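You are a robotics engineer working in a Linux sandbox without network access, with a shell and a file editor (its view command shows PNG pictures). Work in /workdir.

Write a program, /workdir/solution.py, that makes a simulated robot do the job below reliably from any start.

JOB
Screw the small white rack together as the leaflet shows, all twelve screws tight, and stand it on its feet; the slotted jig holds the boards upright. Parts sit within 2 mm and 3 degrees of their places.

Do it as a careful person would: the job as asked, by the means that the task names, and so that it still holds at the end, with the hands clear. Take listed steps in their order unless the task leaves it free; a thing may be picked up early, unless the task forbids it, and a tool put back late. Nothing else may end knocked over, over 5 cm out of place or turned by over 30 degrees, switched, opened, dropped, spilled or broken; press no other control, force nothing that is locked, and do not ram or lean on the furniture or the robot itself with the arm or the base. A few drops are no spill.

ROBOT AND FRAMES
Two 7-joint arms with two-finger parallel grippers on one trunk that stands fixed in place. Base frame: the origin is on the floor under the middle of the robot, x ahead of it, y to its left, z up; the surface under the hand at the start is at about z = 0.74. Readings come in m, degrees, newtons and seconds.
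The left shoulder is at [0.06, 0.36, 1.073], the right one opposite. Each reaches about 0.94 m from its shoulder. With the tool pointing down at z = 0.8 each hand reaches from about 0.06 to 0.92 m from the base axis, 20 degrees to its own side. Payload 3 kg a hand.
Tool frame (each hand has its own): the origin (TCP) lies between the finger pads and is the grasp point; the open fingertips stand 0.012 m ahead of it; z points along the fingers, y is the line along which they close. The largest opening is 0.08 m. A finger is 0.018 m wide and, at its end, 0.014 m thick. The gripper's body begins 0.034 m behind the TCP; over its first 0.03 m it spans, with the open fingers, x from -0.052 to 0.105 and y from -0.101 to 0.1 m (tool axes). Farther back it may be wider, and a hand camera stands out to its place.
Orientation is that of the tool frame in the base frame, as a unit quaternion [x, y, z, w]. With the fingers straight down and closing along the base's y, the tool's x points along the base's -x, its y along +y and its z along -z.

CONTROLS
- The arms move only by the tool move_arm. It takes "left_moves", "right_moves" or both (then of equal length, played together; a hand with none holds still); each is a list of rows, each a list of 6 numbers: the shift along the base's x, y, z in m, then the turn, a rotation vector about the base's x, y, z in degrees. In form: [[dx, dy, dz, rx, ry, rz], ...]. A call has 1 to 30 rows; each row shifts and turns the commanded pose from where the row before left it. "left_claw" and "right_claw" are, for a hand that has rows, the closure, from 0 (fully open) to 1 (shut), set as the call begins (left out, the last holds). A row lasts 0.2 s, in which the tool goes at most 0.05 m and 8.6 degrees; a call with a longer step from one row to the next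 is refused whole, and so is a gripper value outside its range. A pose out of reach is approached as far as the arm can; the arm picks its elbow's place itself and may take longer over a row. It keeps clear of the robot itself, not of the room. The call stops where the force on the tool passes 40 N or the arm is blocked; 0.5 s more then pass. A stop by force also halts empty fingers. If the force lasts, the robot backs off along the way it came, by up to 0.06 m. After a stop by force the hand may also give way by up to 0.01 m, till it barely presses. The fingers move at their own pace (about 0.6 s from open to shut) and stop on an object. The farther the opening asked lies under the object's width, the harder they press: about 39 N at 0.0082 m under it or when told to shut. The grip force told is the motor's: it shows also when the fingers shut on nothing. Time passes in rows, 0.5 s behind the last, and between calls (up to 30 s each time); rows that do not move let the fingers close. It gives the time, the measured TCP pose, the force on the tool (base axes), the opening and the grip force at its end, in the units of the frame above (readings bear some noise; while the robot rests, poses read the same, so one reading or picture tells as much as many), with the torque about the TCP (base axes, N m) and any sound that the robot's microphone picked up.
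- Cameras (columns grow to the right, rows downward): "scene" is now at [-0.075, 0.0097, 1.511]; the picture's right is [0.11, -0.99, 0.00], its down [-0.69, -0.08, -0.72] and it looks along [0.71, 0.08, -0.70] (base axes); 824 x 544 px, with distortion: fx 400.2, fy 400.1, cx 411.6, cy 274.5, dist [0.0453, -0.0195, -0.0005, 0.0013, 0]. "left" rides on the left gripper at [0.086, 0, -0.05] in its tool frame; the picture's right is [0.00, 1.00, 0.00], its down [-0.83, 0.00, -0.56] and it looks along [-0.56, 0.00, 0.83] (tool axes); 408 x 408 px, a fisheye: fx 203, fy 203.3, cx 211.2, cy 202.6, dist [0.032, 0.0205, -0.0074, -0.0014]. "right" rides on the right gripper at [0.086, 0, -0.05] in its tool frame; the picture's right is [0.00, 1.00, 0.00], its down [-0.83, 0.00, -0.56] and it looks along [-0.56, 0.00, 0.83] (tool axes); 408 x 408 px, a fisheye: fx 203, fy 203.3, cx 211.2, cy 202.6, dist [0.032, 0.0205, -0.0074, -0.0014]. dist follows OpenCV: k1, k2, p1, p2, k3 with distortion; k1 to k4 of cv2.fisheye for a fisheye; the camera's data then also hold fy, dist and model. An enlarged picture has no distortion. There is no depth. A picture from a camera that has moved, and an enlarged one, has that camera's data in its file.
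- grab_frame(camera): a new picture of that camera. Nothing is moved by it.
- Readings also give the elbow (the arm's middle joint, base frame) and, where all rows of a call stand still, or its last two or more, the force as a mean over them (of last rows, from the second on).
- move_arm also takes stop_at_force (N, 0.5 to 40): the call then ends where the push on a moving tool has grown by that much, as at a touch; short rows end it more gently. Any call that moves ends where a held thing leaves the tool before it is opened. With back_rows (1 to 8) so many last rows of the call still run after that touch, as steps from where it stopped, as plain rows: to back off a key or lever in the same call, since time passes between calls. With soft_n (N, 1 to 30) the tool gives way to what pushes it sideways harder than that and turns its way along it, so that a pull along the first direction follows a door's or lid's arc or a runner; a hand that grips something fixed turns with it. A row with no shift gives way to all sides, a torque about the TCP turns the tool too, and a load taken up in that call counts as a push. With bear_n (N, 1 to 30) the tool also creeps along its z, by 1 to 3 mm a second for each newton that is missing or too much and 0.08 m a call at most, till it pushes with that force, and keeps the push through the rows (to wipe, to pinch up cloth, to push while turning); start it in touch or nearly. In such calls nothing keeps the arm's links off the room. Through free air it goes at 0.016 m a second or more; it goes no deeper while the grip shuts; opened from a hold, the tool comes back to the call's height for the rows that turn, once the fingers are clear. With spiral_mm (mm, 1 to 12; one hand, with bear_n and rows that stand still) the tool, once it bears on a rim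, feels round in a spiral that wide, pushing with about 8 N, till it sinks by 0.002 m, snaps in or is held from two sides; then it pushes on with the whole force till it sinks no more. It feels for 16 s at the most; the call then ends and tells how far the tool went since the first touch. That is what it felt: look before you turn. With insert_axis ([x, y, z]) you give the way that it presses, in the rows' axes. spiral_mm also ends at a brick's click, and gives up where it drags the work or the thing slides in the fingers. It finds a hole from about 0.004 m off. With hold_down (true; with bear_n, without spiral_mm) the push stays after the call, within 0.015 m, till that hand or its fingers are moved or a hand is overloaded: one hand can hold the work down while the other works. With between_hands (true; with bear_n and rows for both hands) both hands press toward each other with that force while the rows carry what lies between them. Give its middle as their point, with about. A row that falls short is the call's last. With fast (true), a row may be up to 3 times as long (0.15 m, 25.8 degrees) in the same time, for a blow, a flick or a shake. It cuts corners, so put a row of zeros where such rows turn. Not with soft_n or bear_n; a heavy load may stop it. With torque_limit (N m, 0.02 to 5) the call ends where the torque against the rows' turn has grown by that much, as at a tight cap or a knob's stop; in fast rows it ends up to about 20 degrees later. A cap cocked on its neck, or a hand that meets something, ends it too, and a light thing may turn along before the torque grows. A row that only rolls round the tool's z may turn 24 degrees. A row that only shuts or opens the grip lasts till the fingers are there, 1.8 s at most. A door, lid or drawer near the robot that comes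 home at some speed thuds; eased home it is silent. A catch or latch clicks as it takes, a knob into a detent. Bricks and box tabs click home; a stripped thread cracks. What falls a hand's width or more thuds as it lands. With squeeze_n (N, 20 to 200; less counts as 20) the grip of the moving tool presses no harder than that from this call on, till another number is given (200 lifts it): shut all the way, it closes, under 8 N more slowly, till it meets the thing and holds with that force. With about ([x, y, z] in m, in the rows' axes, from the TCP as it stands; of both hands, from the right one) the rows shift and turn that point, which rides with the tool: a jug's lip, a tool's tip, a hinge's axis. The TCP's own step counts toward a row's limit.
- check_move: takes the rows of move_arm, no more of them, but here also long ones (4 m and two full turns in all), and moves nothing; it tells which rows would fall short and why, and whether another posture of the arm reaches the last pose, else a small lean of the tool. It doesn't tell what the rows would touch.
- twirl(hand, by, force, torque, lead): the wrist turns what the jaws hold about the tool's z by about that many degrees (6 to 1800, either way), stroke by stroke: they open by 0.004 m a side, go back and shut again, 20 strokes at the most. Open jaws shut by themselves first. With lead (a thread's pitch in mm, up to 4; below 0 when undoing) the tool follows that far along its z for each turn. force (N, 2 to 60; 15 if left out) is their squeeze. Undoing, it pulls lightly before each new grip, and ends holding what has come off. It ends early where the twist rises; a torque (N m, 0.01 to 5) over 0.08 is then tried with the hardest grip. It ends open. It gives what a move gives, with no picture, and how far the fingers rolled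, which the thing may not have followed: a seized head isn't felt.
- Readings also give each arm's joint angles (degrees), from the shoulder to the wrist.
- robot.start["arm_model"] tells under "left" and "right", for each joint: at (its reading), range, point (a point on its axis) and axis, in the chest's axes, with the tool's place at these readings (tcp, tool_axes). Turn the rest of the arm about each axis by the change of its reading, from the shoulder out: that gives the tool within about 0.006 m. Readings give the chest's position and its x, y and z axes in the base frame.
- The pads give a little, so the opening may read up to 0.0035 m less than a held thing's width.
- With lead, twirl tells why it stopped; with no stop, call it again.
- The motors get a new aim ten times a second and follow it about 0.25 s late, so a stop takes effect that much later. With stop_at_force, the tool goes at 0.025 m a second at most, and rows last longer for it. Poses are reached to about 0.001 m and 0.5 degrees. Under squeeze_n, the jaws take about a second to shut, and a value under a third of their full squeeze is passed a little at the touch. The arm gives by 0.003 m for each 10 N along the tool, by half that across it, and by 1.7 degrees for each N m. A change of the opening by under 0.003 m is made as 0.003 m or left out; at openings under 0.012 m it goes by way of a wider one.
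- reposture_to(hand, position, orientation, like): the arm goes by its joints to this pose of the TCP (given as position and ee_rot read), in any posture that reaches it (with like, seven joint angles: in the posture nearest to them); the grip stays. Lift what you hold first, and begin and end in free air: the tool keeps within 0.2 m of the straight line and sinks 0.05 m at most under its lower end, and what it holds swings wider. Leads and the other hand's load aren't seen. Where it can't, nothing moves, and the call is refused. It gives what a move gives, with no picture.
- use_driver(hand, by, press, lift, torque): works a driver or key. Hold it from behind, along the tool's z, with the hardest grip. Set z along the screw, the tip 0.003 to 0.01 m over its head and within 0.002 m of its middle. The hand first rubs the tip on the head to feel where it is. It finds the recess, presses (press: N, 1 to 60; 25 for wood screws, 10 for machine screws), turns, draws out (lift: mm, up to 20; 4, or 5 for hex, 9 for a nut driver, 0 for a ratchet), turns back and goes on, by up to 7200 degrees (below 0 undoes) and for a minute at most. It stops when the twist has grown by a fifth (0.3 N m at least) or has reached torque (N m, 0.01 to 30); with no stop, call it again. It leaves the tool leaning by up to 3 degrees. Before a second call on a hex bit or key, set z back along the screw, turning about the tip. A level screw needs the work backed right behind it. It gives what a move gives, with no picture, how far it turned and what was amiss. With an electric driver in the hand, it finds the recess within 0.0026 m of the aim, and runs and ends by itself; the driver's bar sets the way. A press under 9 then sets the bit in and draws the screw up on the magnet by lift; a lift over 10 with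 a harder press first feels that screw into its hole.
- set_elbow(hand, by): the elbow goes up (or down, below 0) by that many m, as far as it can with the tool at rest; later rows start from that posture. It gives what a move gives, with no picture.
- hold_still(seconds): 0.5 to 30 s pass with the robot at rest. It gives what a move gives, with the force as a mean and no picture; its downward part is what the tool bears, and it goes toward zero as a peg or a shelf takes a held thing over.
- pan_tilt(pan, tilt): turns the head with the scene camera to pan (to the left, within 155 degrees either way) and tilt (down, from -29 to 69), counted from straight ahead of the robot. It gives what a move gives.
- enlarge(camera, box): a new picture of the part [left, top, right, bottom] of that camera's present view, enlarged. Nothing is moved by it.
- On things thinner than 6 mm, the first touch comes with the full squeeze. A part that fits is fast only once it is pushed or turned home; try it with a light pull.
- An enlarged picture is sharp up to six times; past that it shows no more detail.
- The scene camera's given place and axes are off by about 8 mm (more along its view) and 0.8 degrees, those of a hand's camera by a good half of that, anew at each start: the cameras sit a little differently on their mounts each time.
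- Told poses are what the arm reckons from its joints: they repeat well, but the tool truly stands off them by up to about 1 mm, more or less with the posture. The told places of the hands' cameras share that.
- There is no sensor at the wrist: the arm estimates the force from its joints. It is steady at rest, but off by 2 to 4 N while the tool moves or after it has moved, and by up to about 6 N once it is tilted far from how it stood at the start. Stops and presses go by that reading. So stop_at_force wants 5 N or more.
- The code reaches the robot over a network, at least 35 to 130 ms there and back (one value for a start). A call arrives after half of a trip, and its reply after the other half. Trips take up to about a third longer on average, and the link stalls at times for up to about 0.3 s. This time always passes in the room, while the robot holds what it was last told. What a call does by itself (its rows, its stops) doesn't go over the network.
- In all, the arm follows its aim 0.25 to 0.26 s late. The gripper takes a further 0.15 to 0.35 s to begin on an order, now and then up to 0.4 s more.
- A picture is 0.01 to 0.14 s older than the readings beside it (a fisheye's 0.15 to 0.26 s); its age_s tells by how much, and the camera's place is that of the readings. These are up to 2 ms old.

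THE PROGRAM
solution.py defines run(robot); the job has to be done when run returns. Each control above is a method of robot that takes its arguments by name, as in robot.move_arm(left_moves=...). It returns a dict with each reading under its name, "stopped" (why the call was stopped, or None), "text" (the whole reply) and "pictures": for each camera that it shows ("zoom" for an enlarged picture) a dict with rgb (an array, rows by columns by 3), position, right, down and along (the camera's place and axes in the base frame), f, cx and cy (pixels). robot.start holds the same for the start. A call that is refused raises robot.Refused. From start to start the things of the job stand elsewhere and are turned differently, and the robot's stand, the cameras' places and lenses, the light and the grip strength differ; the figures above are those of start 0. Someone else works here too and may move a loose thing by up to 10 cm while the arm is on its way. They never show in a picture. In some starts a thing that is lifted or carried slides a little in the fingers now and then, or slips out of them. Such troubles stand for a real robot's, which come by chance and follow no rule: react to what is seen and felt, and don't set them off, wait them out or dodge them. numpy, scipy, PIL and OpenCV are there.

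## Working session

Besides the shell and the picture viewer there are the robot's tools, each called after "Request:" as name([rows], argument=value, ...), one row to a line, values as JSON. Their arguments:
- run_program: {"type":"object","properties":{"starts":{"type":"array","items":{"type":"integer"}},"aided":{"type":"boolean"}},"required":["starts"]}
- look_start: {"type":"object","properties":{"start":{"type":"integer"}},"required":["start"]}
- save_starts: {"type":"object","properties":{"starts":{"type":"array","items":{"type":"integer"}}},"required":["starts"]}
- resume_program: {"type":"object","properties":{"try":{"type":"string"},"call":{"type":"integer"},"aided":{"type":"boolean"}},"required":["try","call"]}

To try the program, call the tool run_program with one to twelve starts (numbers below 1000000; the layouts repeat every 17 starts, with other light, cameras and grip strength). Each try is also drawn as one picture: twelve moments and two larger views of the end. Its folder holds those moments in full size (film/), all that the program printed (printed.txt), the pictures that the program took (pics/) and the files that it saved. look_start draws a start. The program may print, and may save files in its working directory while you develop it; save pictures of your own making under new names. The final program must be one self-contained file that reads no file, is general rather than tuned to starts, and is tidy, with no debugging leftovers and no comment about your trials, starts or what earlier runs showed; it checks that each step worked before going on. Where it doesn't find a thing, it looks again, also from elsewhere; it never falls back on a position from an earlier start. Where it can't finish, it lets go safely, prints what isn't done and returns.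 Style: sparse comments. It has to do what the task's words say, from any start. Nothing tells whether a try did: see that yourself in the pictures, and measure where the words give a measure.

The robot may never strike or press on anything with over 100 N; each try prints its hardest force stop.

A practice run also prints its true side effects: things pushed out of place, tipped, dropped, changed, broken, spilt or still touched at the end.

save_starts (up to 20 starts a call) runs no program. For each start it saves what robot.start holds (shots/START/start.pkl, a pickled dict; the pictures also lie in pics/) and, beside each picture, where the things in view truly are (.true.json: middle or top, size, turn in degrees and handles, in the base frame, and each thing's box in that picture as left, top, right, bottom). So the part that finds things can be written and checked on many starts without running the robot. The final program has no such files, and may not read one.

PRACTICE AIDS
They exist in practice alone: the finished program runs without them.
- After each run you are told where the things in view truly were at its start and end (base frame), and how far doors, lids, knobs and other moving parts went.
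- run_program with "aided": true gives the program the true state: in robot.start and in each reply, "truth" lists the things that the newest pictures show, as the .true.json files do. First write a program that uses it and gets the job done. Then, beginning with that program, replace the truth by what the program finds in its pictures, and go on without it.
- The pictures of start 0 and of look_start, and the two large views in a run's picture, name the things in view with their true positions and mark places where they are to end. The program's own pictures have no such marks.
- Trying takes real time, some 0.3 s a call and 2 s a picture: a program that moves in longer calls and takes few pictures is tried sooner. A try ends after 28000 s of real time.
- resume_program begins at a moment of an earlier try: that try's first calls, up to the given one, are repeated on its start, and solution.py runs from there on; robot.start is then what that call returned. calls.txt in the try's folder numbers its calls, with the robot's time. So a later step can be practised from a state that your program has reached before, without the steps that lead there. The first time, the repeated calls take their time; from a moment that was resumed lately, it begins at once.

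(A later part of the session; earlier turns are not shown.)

View /tmp/m.png

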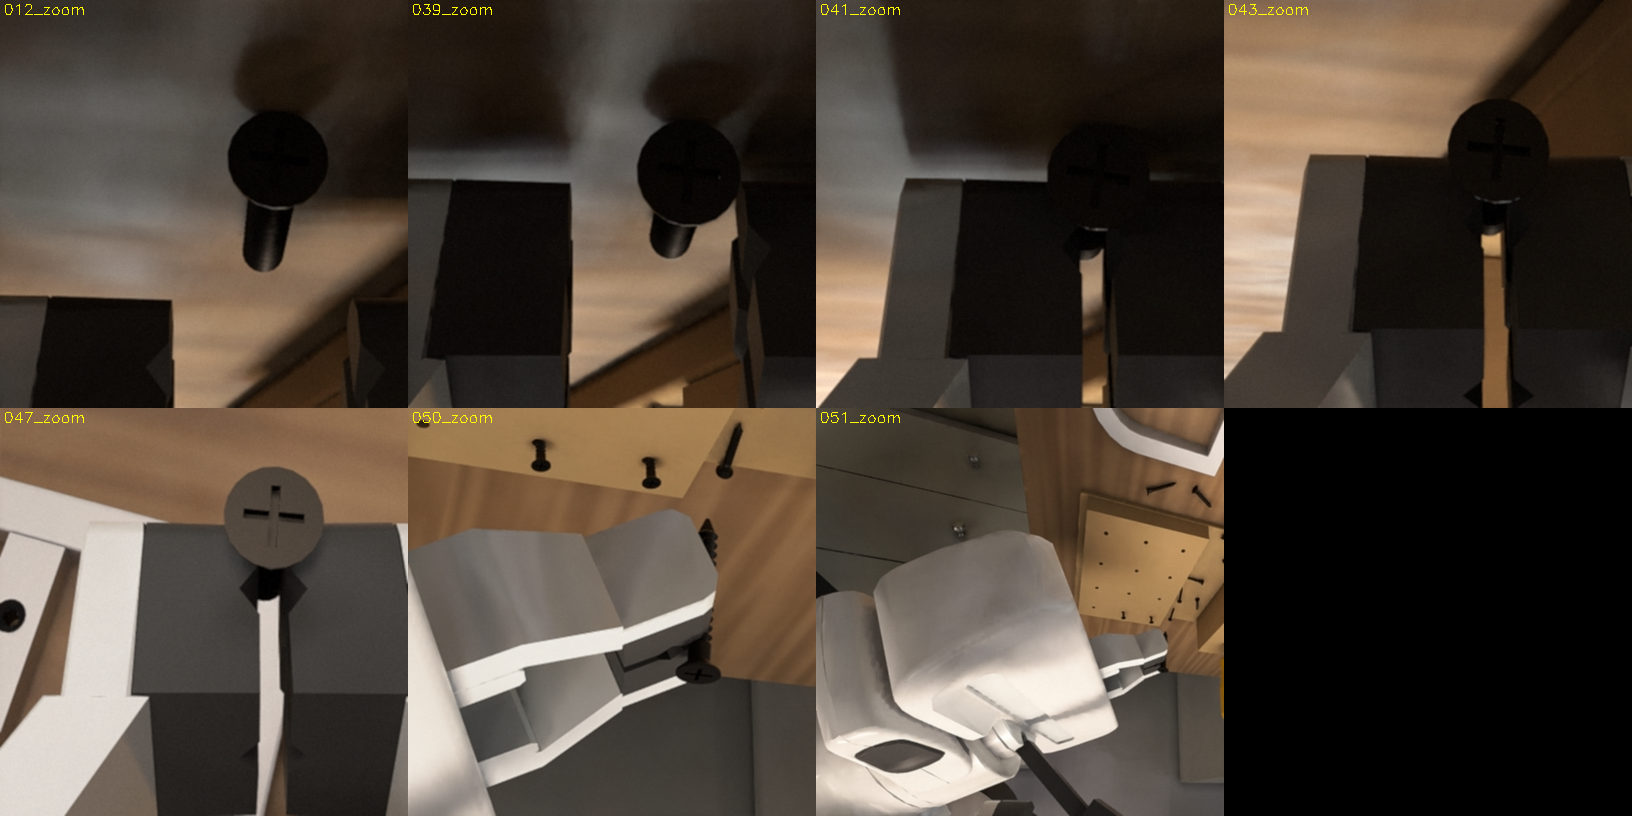

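```bash
cd /workdir; ls; ls dev runs; wc -l dev/*.py; cat dev/lib0.py dev/kin0.py
```

```text
dev
pics
runs
shots
solution.py
start0
dev:
kin0.py
lib0.py
mont.py
more0.py
view0.py
x.sh

runs:
002_start0
003_start0
004_start0
005_start0
006_start16
006_start3
006_start6
006_start7
007_start0
007_start15
008_start0
009_start0
  33 dev/kin0.py
  78 dev/lib0.py
  11 dev/mont.py
  12 dev/more0.py
  27 dev/view0.py
 161 total
import time, pickle
import numpy as np, cv2
from scipy.spatial.transform import Rotation as Rot
np.set_printoptions(precision=4, suppress=True, linewidth=150)
UP=np.array([0,0,1.])
def unit(v):
    v=np.asarray(v,float); return v/np.linalg.norm(v)
def rv(v): return Rot.from_rotvec(np.radians(v)).as_matrix()
def tool(yaw=0,tilt=0,roll=0):
    """fingers down, then pitched toward heading yaw by tilt; roll about own z"""
    return rv([0,0,yaw])@rv([0,-tilt,0])@np.diag([-1.,1,-1])@rv([0,0,roll])
class Bot:
    def __init__(s,robot):
        s.r=robot; s.last=robot.start; s.cmd={}
        for h in('left','right'): s.sync(h)
    def pose(s,h): return np.array(s.last[h+'_position']),Rot.from_quat(s.last[h+'_ee_rot']).as_matrix()
    def sync(s,h): s.cmd[h]=s.pose(h)
    def call(s,name,**k):
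        t=time.time()
        r=getattr(s.r,name)(**k)
        if 'left_position' in r: s.last=r
        s.dt=time.time()-t
        return r
    def rows(s,h,p,R,step=.04,ang=8,n=None):
        p0,R0=s.cmd[h]
        p=p0 if p is None else np.array(p,float); R=R0 if R is None else R
        w=Rot.from_matrix(R@R0.T).as_rotvec(degrees=True)
        n=n or max(1,int(np.ceil(max(np.linalg.norm(p-p0)/step,np.linalg.norm(w)/ang))))
        return [list(map(float,np.r_[(p-p0)/n,w/n]))]*n,p,R
    def go(s,h,p=None,R=None,claw=None,step=.04,ang=8,**k):
        rows,p,R=s.rows(h,p,R,step,ang)
        while rows:
            a={h+'_moves':rows[:30]}; rows=rows[30:]
            if claw is not None: a[h+'_claw']=claw
            r=s.call('move_arm',**a,**k)
            if r['stopped']: break
        s.cmd[h]=(p,R)
        pm,Rm=s.pose(h)
        if r['stopped'] or np.linalg.norm(pm-p)>.004 or k.get('bear_n'): s.sync(h)
        print(h,'t=%.1f'%r['t'],'aim',p,'err',(pm-p)*1000,'F',r[h+'_ft_force'],'w',r[h+'_grip_width'],r[h+'_finger_force'],'q',r[h+'_joint angles'],r['stopped'],'%.1fs'%s.dt,list(r.get('pictures',{})))
        return r
    def by(s,h,d,**k): return s.go(h,s.cmd[h][0]+np.array(d,float),**k)
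    def grip(s,h,w,**k): return s.go(h,claw=float(np.clip(1-w/.08,0,1)),**k)
    def post(s,h,p,R,like=None):
        k={} if like is None else dict(like=[float(a) for a in like])
        r=s.call('reposture_to',hand=h,position=[float(a) for a in p],orientation=[float(a) for a in Rot.from_matrix(R).as_quat()],**k)
        s.sync(h); print('post',h,'t=%.1f'%r['t'],s.pose(h)[0],r[h+'_joint angles'],r['stopped'],'%.1fs'%s.dt)
        return r
    def pic(s,cam):
        r=s.call('grab_frame',camera=cam); s.cams=getattr(s,'cams',{}); s.cams[cam]=r['pictures'][cam]; return r
    def zoom(s,cam,box):
        r=s.call('enlarge',camera=cam,box=[int(round(a)) for a in box]); return r
    def zoom_at(s,cam,P,half):
        if cam=='scene': c=s.cams.get('scene') if hasattr(s,'cams') and 'scene' in s.cams else s.r.start['pictures']['scene']; W,H=824,544
        else:
            p,R=s.pose(cam); W=H=408
            c=dict(position=p+R@[.086,0,-.05],right=R@[0,1,0],down=R@[-.827,0,-.562],along=R@[-.562,0,.827],f=203,cx=208,cy=203,model='fisheye',dist=[.032,.0205,-.0074,-.0014])
        u,v=project(c,P); hx=half*(1.5 if cam=='scene' else 1)
        u=np.clip(u,hx,W-hx); v=np.clip(v,half,H-half)
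        return s.zoom(cam,[u-hx,v-half,u+hx,v+half])
def project(c,P):
    d=np.asarray(P,float)-np.asarray(c['position']); x,y,z=d@np.asarray(c['right']),d@np.asarray(c['down']),d@np.asarray(c['along'])
    if c.get('model')=='fisheye':
        r=np.hypot(x,y)+1e-12; t=np.arctan2(r,z); k=c['dist']; td=t*(1+k[0]*t**2+k[1]*t**4+k[2]*t**6+k[3]*t**8); a,b=x/r*td,y/r*td
    else:
        a,b=x/z,y/z
        if 'dist' in c:
            k=c['dist']; r2=a*a+b*b; g=1+k[0]*r2+k[1]*r2*r2
            a,b=a*g+2*k[2]*a*b+k[3]*(r2+2*a*a),b*g+k[2]*(r2+2*b*b)+2*k[3]*a*b
    return np.stack([c['cx']+c['f']*a,c['cy']+c.get('fy',c['f'])*b],-1)
def show_truth(r,pat=''):
    for t in r.get('truth',[]):
        if pat in t['name']: print('   T',t['name'][:30],t['centre'],t.get('yaw'),t.get('tilt'),t.get('now',''))
def brief(r,h):
    return [l.replace(h+'_','') for l in r['text'].split('\n') if not l.startswith(('left' if h=='right' else 'right','chest','head',h+'_elbow',h+' joints',h+'_joint'))]
def aim(R,P,d):
    """TCP place that has the camera look at P from distance d, P a little ahead of the fingers"""
    return np.asarray(P)-R@(unit([-.40,0,.92])*d+[.086,0,-.05])
LIM=np.array([[-164,164],[-99,99],[-164,164],[6,174],[-164,164],[-33,179],[-209,119.]])
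SIDE={'left':-1,'right':1}
def _rz(a):
    c,s=np.cos(a),np.sin(a); M=np.zeros(np.shape(a)+(3,3)); M[...,0,0]=M[...,1,1]=c; M[...,1,0]=s; M[...,0,1]=-s; M[...,2,2]=1; return M
def _ry(a):
    c,s=np.cos(a),np.sin(a); M=np.zeros(np.shape(a)+(3,3)); M[...,0,0]=M[...,2,2]=c; M[...,0,2]=s; M[...,2,0]=-s; M[...,1,1]=1; return M
def shoulder(h): return np.array([.06,-.36*SIDE[h],1.073])
def fk(h,q):
    q=np.radians(q); s=SIDE[h]
    R3=_rz(s*q[...,0])@_ry(q[...,1])@_rz(s*q[...,2]); R4=R3@_ry(q[...,3]); R5=R4@_rz(s*q[...,4]); R6=R5@_ry(q[...,5]); R=R6@_rz(s*q[...,6])
    E=shoulder(h)+R3@[.0825,0,.316]; W=E+R4@[-.0825,0,.384]; p=W+R6@[-.088,0,.207]
    return dict(R3=R3,R4=R4,R5=R5,R6=R6,R=R,E=E,W=W,p=p)
def ik(h,p,R,margin=3):
    s=SIDE[h]; q7=np.radians(np.arange(-208,119,1.))
    R6=R@_rz(-s*q7); W=p-R6@[-.088,0,.207]; v=np.einsum('nij,ni->nj',R6,shoulder(h)-W)
    a,b=np.hypot(.0825,.316),np.hypot(.0825,.384)
    c=((v*v).sum(1)-a*a-b*b)/(2*a*b); ok=abs(c)<1
    q7,R6,v,c=q7[ok],R6[ok],v[ok],c[ok]
    q4=np.arccos(c)+np.arctan2(.0825,.316)+np.arctan2(.0825,.384)
    v4=-np.array([-.0825,0,.384])-_ry(-q4)@[.0825,0,.316]
    c=v4[:,2]/np.hypot(v[:,0],v[:,2]); ok=abs(c)<1
    q7,R6,v,c,q4,v4=q7[ok],R6[ok],v[ok],c[ok],q4[ok],v4[ok]
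    out=[]
    for g in(1,-1):
        q6=np.arctan2(-v[:,0],v[:,2])+g*np.arccos(c)
        u=np.einsum('nij,nj->ni',_ry(q6),v)
        a5=np.arctan2(v4[:,1],v4[:,0])-np.arctan2(u[:,1],u[:,0])
        R3=R6@_ry(-q6)@_rz(-a5)@_ry(-q4)
        for e in(1,-1):
            q2=e*np.arccos(np.clip(R3[:,2,2],-1,1))
            out.append(np.c_[s*np.arctan2(e*R3[:,1,2],e*R3[:,0,2]),q2,s*np.arctan2(e*R3[:,2,1],-e*R3[:,2,0]),q4,s*a5,q6,q7])
    Q=np.degrees(np.vstack(out)); Q[:,:6]=(Q[:,:6]+180)%360-180
    return Q[((Q>LIM[:,0]+margin)&(Q<LIM[:,1]-margin)).all(1)]
```

```bash
cd /workdir; cat dev/view0.py dev/more0.py dev/x.sh dev/mont.py; ls shots/0 shots/0/pics; cat shots/0/pics/000_scene.true.json | head -c 6000
```

```text
C0=Rot.from_matrix(np.array([[0,-.827,-.5622],[1,0,0],[0,-.5622,.827]])).as_matrix()
MOUNT=np.array([.0862,0,-.0505])
HE0={'left':(np.array([.62,-1.29,-3.0])/1000,np.radians([.02,.03,-.18])),'right':(np.array([-5.8,-3.7,1.0])/1000,np.radians([.1,-.1,-.3]))}
class V:
    def __init__(s,z,h=None):
        s.im=z['rgb']; s.f=z['f']; s.c=np.array([z['cx'],z['cy']])
        s.R=Rot.from_matrix(np.c_[z['right'],z['down'],z['along']]).as_matrix(); s.p=np.array(z['position'])
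        if h:
            s.Rt=s.R@C0.T; s.pt=s.p-s.Rt@MOUNT
            s.R=s.Rt@Rot.from_rotvec(HE0[h][1]).as_matrix()@C0; s.p=s.p+s.Rt@HE0[h][0]
    def px(s,P):
        d=(np.asarray(P)-s.p)@s.R; return s.c+s.f*d[...,:2]/d[...,2:]
    def hit(s,uv,z):
        d=s.R@np.r_[(np.asarray(uv)-s.c)/s.f,1]; return s.p+d*(z-s.p[2])/d[2]
    def rect(s,O,ex,ey,nx,ny,res):
        i,j=np.mgrid[-ny:ny+1,-nx:nx+1]*res
        U=s.px(np.asarray(O)+j[...,None]*np.asarray(ex)+i[...,None]*np.asarray(ey)).astype(np.float32)
        return cv2.remap(s.im,U[...,0],U[...,1],cv2.INTER_CUBIC)
def ruler(im,res,every):
    im=np.ascontiguousarray(im[:,:,::-1]); H,W=im.shape[:2]; cy,cx=H//2,W//2
    for k in range(-100,101):
        x=int(round(cx+k*every/res)); y=int(round(cy+k*every/res))
        cv2.line(im,(x,0),(x,8),(0,255,255)); cv2.line(im,(0,y),(8,y),(0,255,255))
        if k%2==0:
            cv2.putText(im,'%g'%round(k*every*1000,1),(x-8,20),0,.35,(0,255,255)); cv2.putText(im,'%g'%round(k*every*1000,1),(10,y+4),0,.35,(0,255,255))
        for m in range(-100,101): cv2.circle(im,(x,int(round(cy+m*every/res))),0,(0,255,0))
    return im
def tcp(b,h):
    z=b.zoom(h,[170,230,250,310])['pictures']['zoom']; v=V(z,h); return v.pt,v.Rt
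def fine(b,h,p,R=None,n=2):
    for k in range(n):
        b.call('hold_still',seconds=.5)
        q,Q=tcp(b,h); e=np.asarray(p)-q
        w=Rot.from_matrix(R@Q.T).as_rotvec(degrees=True) if R is not None else np.zeros(3)
        print('  fine err',e*1000,w)
        if k==n-1 or (abs(e).max()<.0002 and abs(w).max()<.15): break
        b.call('move_arm',**{h+'_moves':[[float(a) for a in np.r_[e,w]]]}); b.cmd[h]=(b.cmd[h][0]+e,rv(w)@b.cmd[h][1])
def best(h,p,R,ref,w=(1,1,1,1,1,1,1)):
    Q=ik(h,np.array(p),R,6); return Q[(((Q-ref)*w)**2).sum(1).argmin()]
#!/bin/bash
cat /workdir/dev/lib0.py /workdir/dev/kin0.py /workdir/dev/view0.py /workdir/dev/more0.py - > /workdir/solution.py
import sys,cv2,numpy as np
out=sys.argv[1]; cols=int(sys.argv[2]); sc=float(sys.argv[3])
ims=[]
for f in sys.argv[4:]:
    im=cv2.imread(f); im=cv2.resize(im,None,fx=sc,fy=sc,interpolation=cv2.INTER_CUBIC if sc>1 else cv2.INTER_AREA)
    cv2.putText(im,f.split('/')[-1][:-4],(3,14),0,.5,(0,255,255),1); ims.append(im)
H=max(i.shape[0] for i in ims); W=max(i.shape[1] for i in ims)
rows=(len(ims)+cols-1)//cols
M=np.zeros((rows*H,cols*W,3),np.uint8)
for k,i in enumerate(ims): M[k//cols*H:k//cols*H+i.shape[0],k%cols*W:k%cols*W+i.shape[1]]=i
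cv2.imwrite(out,M)
shots/0:
pics
start.pkl

shots/0/pics:
000_left.json
000_left.png
000_left.true.json
000_right.json
000_right.png
000_right.true.json
000_scene.json
000_scene.png
000_scene.true.json
{"time_s": 0.0, "things": [{"name": "small ladder frame", "centre": [0.645, 0.1, 0.747], "size": [0.31, 0.125, 0.014], "yaw": -90.0, "tilt": 0, "foot_top_z": [0.74, 0.754], "box": [344, 270, 467, 315]}, {"name": "small shelf board", "centre": [0.732, 0.559, 0.795], "size": [0.17, 0.095, 0.014], "yaw": 3.0, "tilt": 90, "foot_top_z": [0.748, 0.843], "box": [229, 212, 261, 278]}, {"name": "small shelf board", "centre": [0.735, 0.509, 0.795], "size": [0.17, 0.095, 0.014], "yaw": 3.0, "tilt": 90, "foot_top_z": [0.748, 0.843], "box": [248, 217, 277, 278]}, {"name": "small shelf board", "centre": [0.738, 0.459, 0.795], "size": [0.17, 0.095, 0.014], "yaw": 3.0, "tilt": 90, "foot_top_z": [0.748, 0.843], "box": [268, 235, 292, 279]}, {"name": "small ladder frame", "centre": [0.725, 0.346, 0.765], "size": [0.31, 0.125, 0.014], "yaw": 174.0, "tilt": 0, "foot_top_z": [0.758, 0.772], "box": [278, 247, 352, 303]}, {"name": "electric cross screwdriver", "centre": [0.822, -0.156, 0.901], "size": [0.042, 0.042, 0.134], "yaw": -90.0, "tilt": 1, "foot_top_z": [0.834, 0.968], "box": [501, 186, 525, 234]}, {"name": "cross screwdriver", "centre": [0.824, -0.245, 0.843], "size": [0.032, 0.028, 0.19], "yaw": -90.0, "tilt": 1, "foot_top_z": [0.748, 0.938], "box": [536, 221, 550, 242]}, {"name": "way bar (green end pushed in: it drives in; red: o", "centre": [0.817, -0.156, 0.85], "moves": "slides", "axis": [-1.0, 0.0, -0.01], "now": 0.005, "shut_open": [-0.005, 0.005], "box": [506, 230, 510, 236]}, {"name": "screw holder", "centre": [0.73, -0.2, 0.775], "size": [0.18, 0.29, 0.07], "yaw": -90.0, "tilt":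 0, "foot_top_z": [0.74, 0.81], "box": [485, 231, 564, 325]}, {"name": "electric cross screwdriver shaft", "centre": [0.823, -0.155, 0.797], "moves": "turns", "axis": [-0.01, -0.01, 1.0], "pivot": [0.823, -0.155, 0.748], "now": -0.1, "shut_open": [0.0, 360.0]}, {"name": "shelf board insert", "centre": [0.74, 0.434, 0.755], "size": [0.29, 0.33, 0.03], "yaw": -87.0, "tilt": 0, "foot_top_z": [0.74, 0.77], "box": [224, 245, 346, 306]}, {"name": "slotted jig", "centre": [0.81, 0.103, 0.76], "size": [0.27, 0.12, 0.04], "yaw": -85.0, "tilt": 0, "foot_top_z": [0.74, 0.78], "box": [364, 230, 461, 269]}]}
```

View /workdir/start0/pics/000_scene.png

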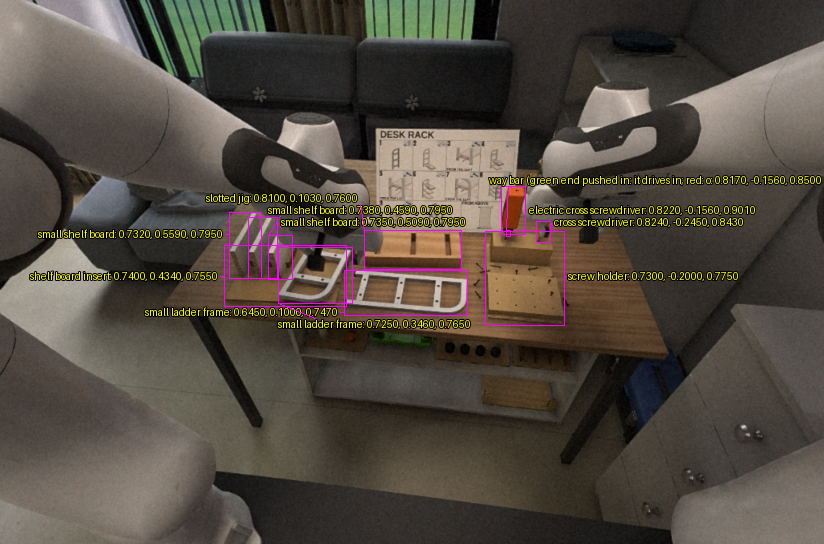

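```bash
cd /workdir; ls pics; for d in runs/*; do echo $d $(ls $d/pics | wc -l); done; ls runs/002_start0/pics runs/003_start0/pics runs/008_start0/pics
```

```text
runs/002_start0 22
runs/003_start0 26
runs/004_start0 30
runs/005_start0 16
runs/006_start16 10
runs/006_start3 10
runs/006_start6 10
runs/006_start7 10
runs/007_start0 104
runs/007_start15 104
runs/008_start0 38
runs/009_start0 44
runs/002_start0/pics:
000_left.json
000_left.png
000_right.json
000_right.png
000_scene.json
000_scene.png
001_zoom.json
001_zoom.png
002_zoom.json
002_zoom.png
003_zoom.json
003_zoom.png
004_zoom.json
004_zoom.png
005_zoom.json
005_zoom.png
006_zoom.json
006_zoom.png
007_zoom.json
007_zoom.png
008_zoom.json
008_zoom.png

runs/003_start0/pics:
000_left.json
000_left.png
000_right.json
000_right.png
000_scene.json
000_scene.png
002_right.json
002_right.png
003_zoom.json
003_zoom.png
004_zoom.json
004_zoom.png
005_zoom.json
005_zoom.png
006_zoom.json
006_zoom.png
008_left.json
008_left.png
009_zoom.json
009_zoom.png
012_left.json
012_left.png
014_left.json
014_left.png
020_scene.json
020_scene.png

runs/008_start0/pics:
000_left.json
000_left.png
000_right.json
000_right.png
000_scene.json
000_scene.png
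003_zoom.json
003_zoom.png
007_zoom.json
007_zoom.png
012_zoom.json
012_zoom.png
015_zoom.json
015_zoom.png
019_zoom.json
019_zoom.png
022_zoom.json
022_zoom.png
026_zoom.json
026_zoom.png
029_zoom.json
029_zoom.png
033_zoom.json
033_zoom.png
036_zoom.json
036_zoom.png
041_zoom.json
041_zoom.png
046_zoom.json
046_zoom.png
050_zoom.json
050_zoom.png
053_zoom.json
053_zoom.png
057_scene.json
057_scene.png
058_zoom.json
058_zoom.png
```

```bash
cd /workdir; python dev/mont.py /tmp/a.png 2 1 runs/002_start0/pics/00[1-4]_zoom.png; python dev/mont.py /tmp/b.png 4 1 runs/008_start0/pics/0[0-4]*_zoom.png
```

```text
(no output)
```

View /tmp/a.png

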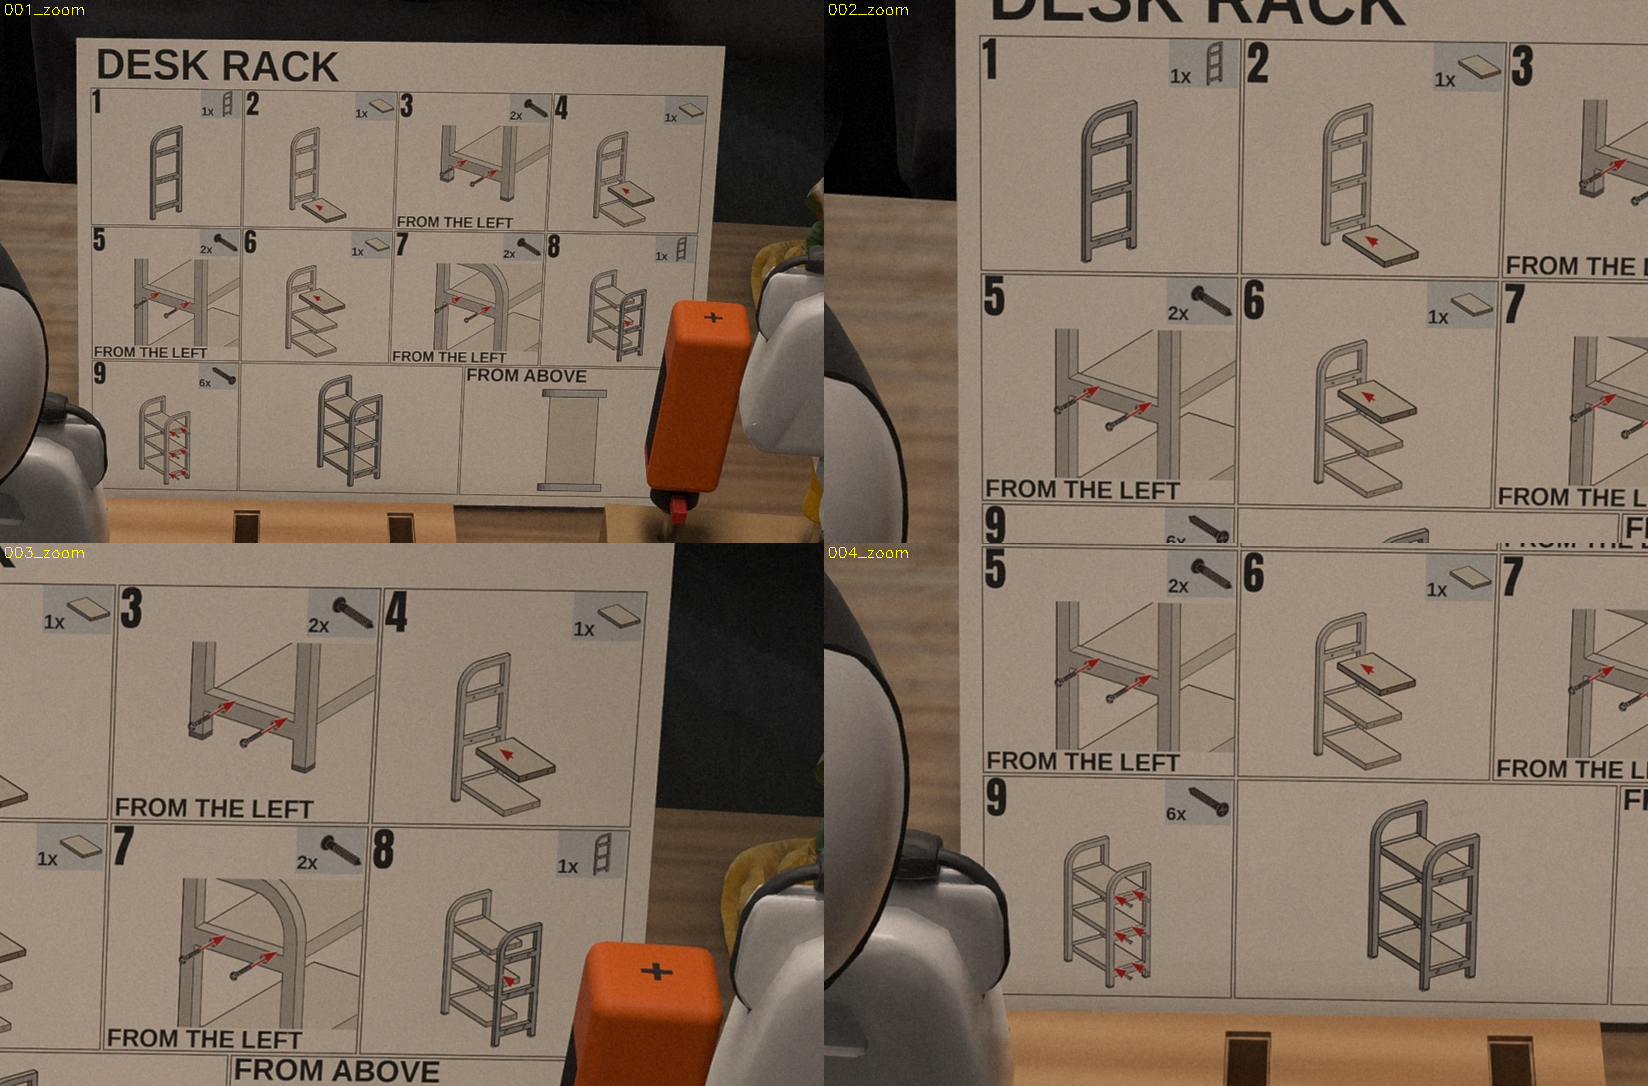

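View /tmp/b.png

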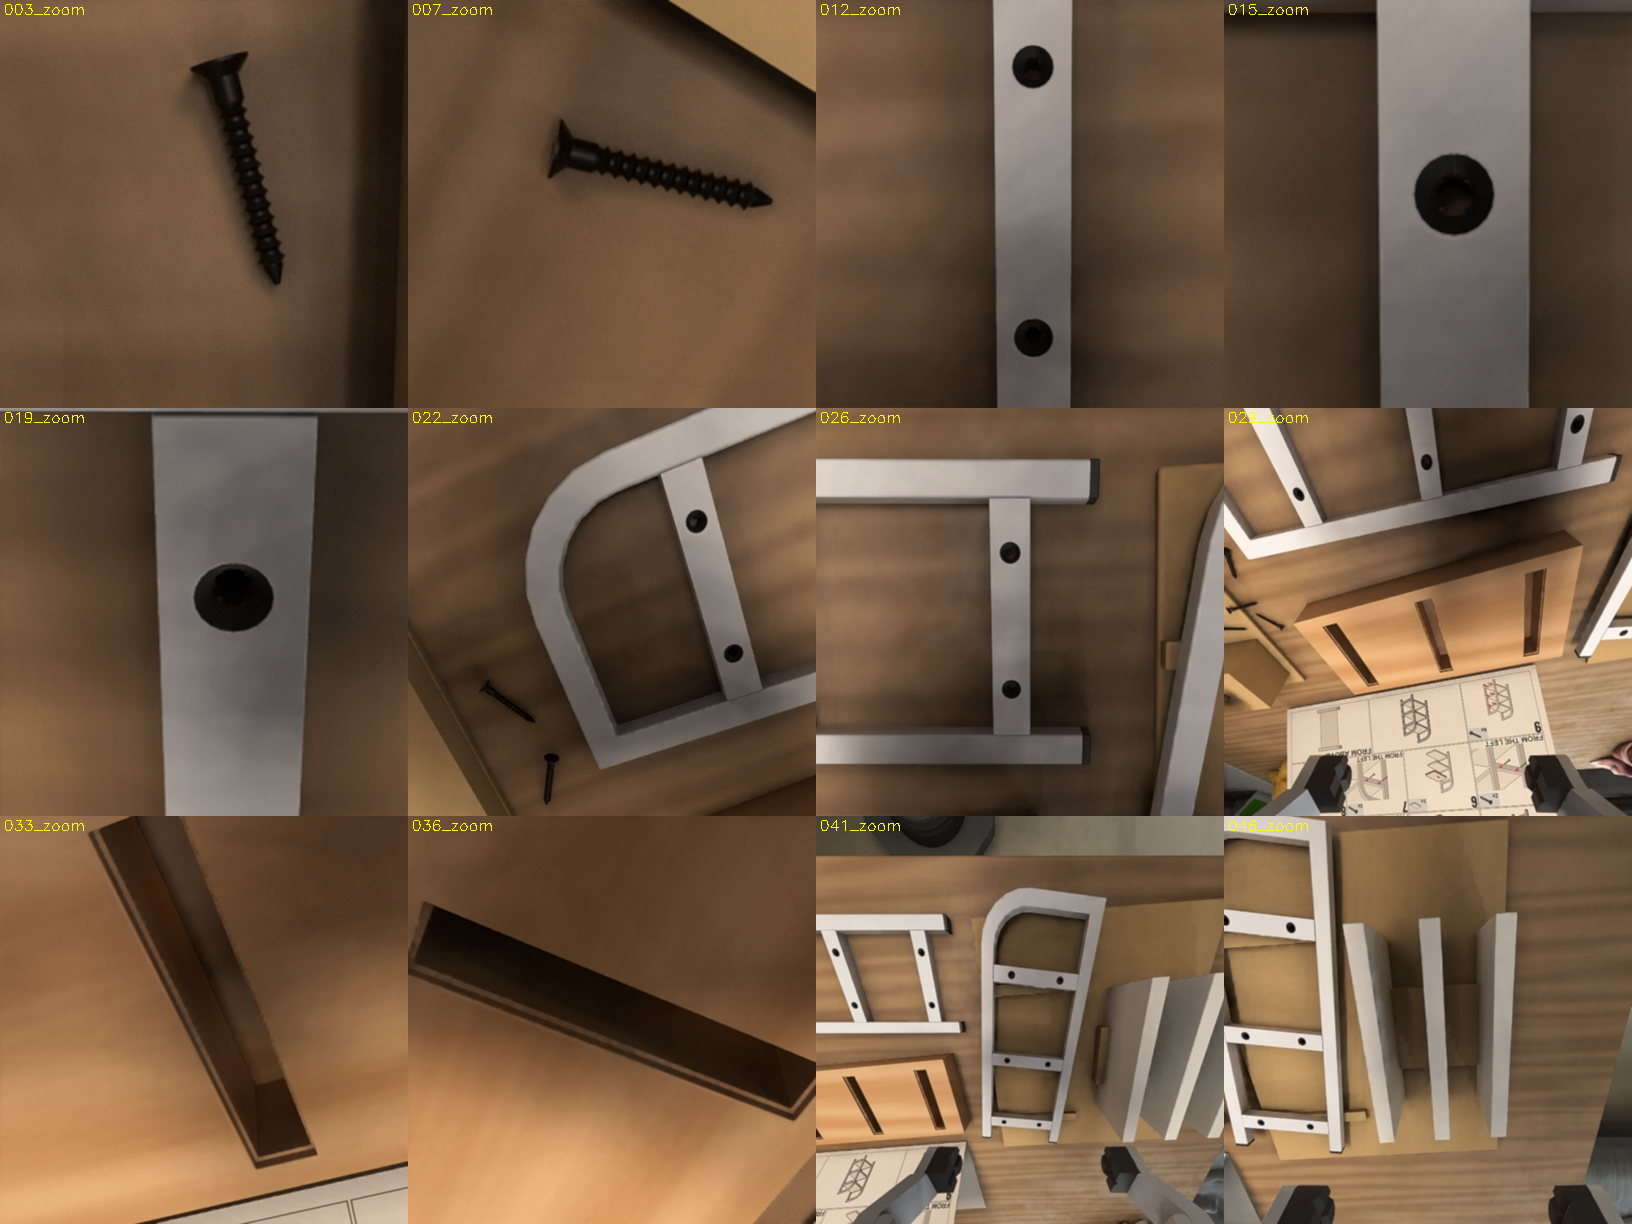

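```bash
cd /workdir; sed -n '150,$p' solution.py; cat runs/009_start0/printed.txt | cut -c1-260 | head -70
```

```text
    Q=ik(h,np.array(p),R,6); return Q[(((Q-ref)*w)**2).sum(1).argmin()]
def run(robot):
    b=Bot(robot)
    H=np.array([.6531,-.3147,.744]); T=np.array([.6818,-.3064,.742]); d=unit((T-H)*[1,1,0])
    R=tool(np.degrees(np.arctan2(d[1],d[0])),22)
    c=H+d*.006; c[2]=.7405; p=c-R@[.009,0,.012]
    b.go('right',p+[0,0,.10],R,claw=1-.014/.08)
    b.go('right',p+[0,0,.01]); fine(b,'right',p+[0,0,.01],R,3)
    b.zoom_at('right',c,34)
    b.by('right',[0,0,-.008],step=.004); fine(b,'right',p+[0,0,.002],R,1)
    for k in range(6):
        b.by('right',[0,0,-.0007]); r=b.call('hold_still',seconds=.5); q=tcp(b,'right')[0]; print('   z',(q-p)*1000,r['right_ft_force'])
    b.by('right',[0,0,.0015]); print('   z',(tcp(b,'right')[0]-p)*1000)
    b.zoom_at('right',c,34)
    b.grip('right',0); b.zoom_at('right',c,34)
    b.by('right',[0,0,.03],step=.01); b.zoom_at('right',c+[0,0,.03],34)
    b.go('right',[.6,-.3,.95])
    P=np.array([.64,-.05,.95]); Rp=tool(15,68,180)
    b.post('right',P,Rp,best('right',P,Rp,[10,30,10,115,-140,35,-25]))
    b.zoom_at('right',P+Rp@[0,0,.012],34)
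    Rl=tool(-75,40); b.go('left',aim(Rl,P,.2),Rl)
    b.zoom_at('left',P,34); b.zoom_at('left',P+[-.05,0,0],100); r=b.zoom_at('scene',P,45); show_truth(r,'black')
right t=1.7 aim [ 0.6626 -0.312   0.855 ] err [ 0.2383 -0.3363  0.2023] F [-0.7, -1.5, 2.2] w 0.0146 0.0 q [-5.7, 24.9, 10.3, 129.6, 5.7, 4.6, -19.0] None 1.0s []
right t=3.1 aim [ 0.6626 -0.312   0.765 ] err [ 0.9383 -1.5363 10.7023] F [-1.0, -2.8, 2.5] w 0.0144 0.2 q [-5.1, 36.9, 9.4, 126.0, 4.7, -3.6, -19.6] stopped in row 3 (right hand): the force on the tool passed its limit at 50 N (the readings are from after the
  fine err [ -1.6069   1.1651 -11.0536] [ 0.3101 -0.1015 -0.1155]
  fine err [ 0.0543  0.367  -1.0131] [ 0.0495 -0.1411 -0.0136]
  fine err [-0.3475  0.3516 -0.5534] [ 0.0597 -0.1139 -0.0245]
right t=9.4 aim [ 0.6619 -0.312   0.7556] err [ 0.7526 -0.7321  2.2667] F [-0.7, -6.5, 6.0] w 0.0143 0.1 q [-5.4, 39.8, 9.7, 125.1, 4.6, -5.9, -19.7] None 4.2s []
  fine err [-0.4078  0.4326 -0.6737] [-0.104   0.1528  0.1699]
right t=11.2 aim [ 0.6619 -0.312   0.7549] err [ 0.8526 -0.9321  1.8667] F [-1.0, -5.8, 5.6] w 0.0143 0.0 q [-5.5, 39.9, 9.8, 125.0, 4.6, -5.9, -19.7] None 3.0s []
   z [ 0.7877 -0.8677  2.0638] [-0.7, -5.8, 5.5]
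right t=13.1 aim [ 0.6619 -0.312   0.7542] err [ 0.8526 -0.8321  2.4667] F [-1.6, -7.1, 6.7] w 0.0141 0.1 q [-5.7, 40.0, 9.9, 125.0, 4.6, -5.9, -19.8] None 3.1s []
   z [ 0.7995 -0.8637  1.8506] [-1.4, -7.1, 6.3]
right t=15.0 aim [ 0.6619 -0.312   0.7535] err [ 0.9526 -0.8321  2.8667] F [-1.8, -7.4, 7.9] w 0.0141 0.0 q [-5.9, 40.0, 10.1, 124.9, 4.5, -6.0, -19.8] None 2.8s []
   z [ 0.8955 -0.8738  1.398 ] [-2.0, -7.4, 8.2]
right t=16.9 aim [ 0.6619 -0.312   0.7528] err [ 0.8526 -1.0321  3.3667] F [-1.6, -7.4, 7.4] w 0.0141 0.0 q [-5.9, 40.1, 10.1, 124.9, 4.5, -6.1, -19.8] None 3.0s []
   z [ 0.8961 -0.9879  1.0748] [-1.3, -7.4, 6.7]
right t=18.7 aim [ 0.6619 -0.312   0.7521] err [ 0.9526 -1.1321  3.6667] F [-2.2, -7.3, 8.3] w 0.0141 0.1 q [-6.0, 40.2, 10.1, 124.9, 4.5, -6.1, -19.9] None 2.9s []
   z [ 0.9854 -0.9442  0.9877] [-2.0, -7.3, 7.8]
right t=20.6 aim [ 0.6619 -0.312   0.7514] err [ 1.3526 -1.4321  3.9667] F [-2.0, -7.8, 9.1] w 0.0141 0.1 q [-6.1, 40.3, 10.2, 124.8, 4.4, -6.2, -19.9] None 2.9s []
   z [ 1.2081 -1.3622  0.207 ] [-2.0, -7.8, 8.8]
right t=22.5 aim [ 0.6633 -0.3134  0.7569] err [ 0.   0.  -1.9] F [-1.6, -7.2, 6.4] w 0.0141 0.1 q [-5.9, 40.3, 10.1, 124.8, 4.4, -6.1, -19.9] None 3.0s []
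   z [ 1.1871 -1.3843  0.1209]
right t=23.8 aim [ 0.6633 -0.3134  0.7569] err [ 0.2  2.8 -2. ] F [0.0, -3.6, 6.0] w 0.0023 38.3 q [-5.4, 40.4, 9.9, 124.7, 4.5, -6.3, -19.7] None 2.7s []
right t=25.2 aim [ 0.6633 -0.3134  0.7869] err [-0.5  2.1 -4. ] F [-0.3, -1.6, -0.8] w 0.0023 39.3 q [-5.8, 35.9, 10.3, 126.7, 4.7, -3.6, -19.3] None 1.1s []
right t=26.8 aim [ 0.6  -0.3   0.95] err [-1.1  0.1 -0.4] F [1.1, -1.8, 0.0] w 0.0023 38.8 q [-11.7, 3.8, 18.7, 142.5, 11.7, 12.2, -20.0] None 1.2s []
post right t=31.7 [ 0.6402 -0.0503  0.9498] [14.6, 20.0, 14.8, 120.8, -151.3, 32.0, -24.6] None 4.2s
left t=34.5 aim [0.619  0.0282 1.0562] err [-0.6446 -0.6066 -0.4216] F [-1.5, 0.6, -0.8] w 0.08 0.2 q [18.2, 9.5, 9.3, 117.0, 51.0, 35.9, -86.1] None 2.1s []
   T black screw [0.652, -0.047, 0.946] -170.0 4 
   T black screw [0.711, -0.084, 0.743] -89.0 86 
```

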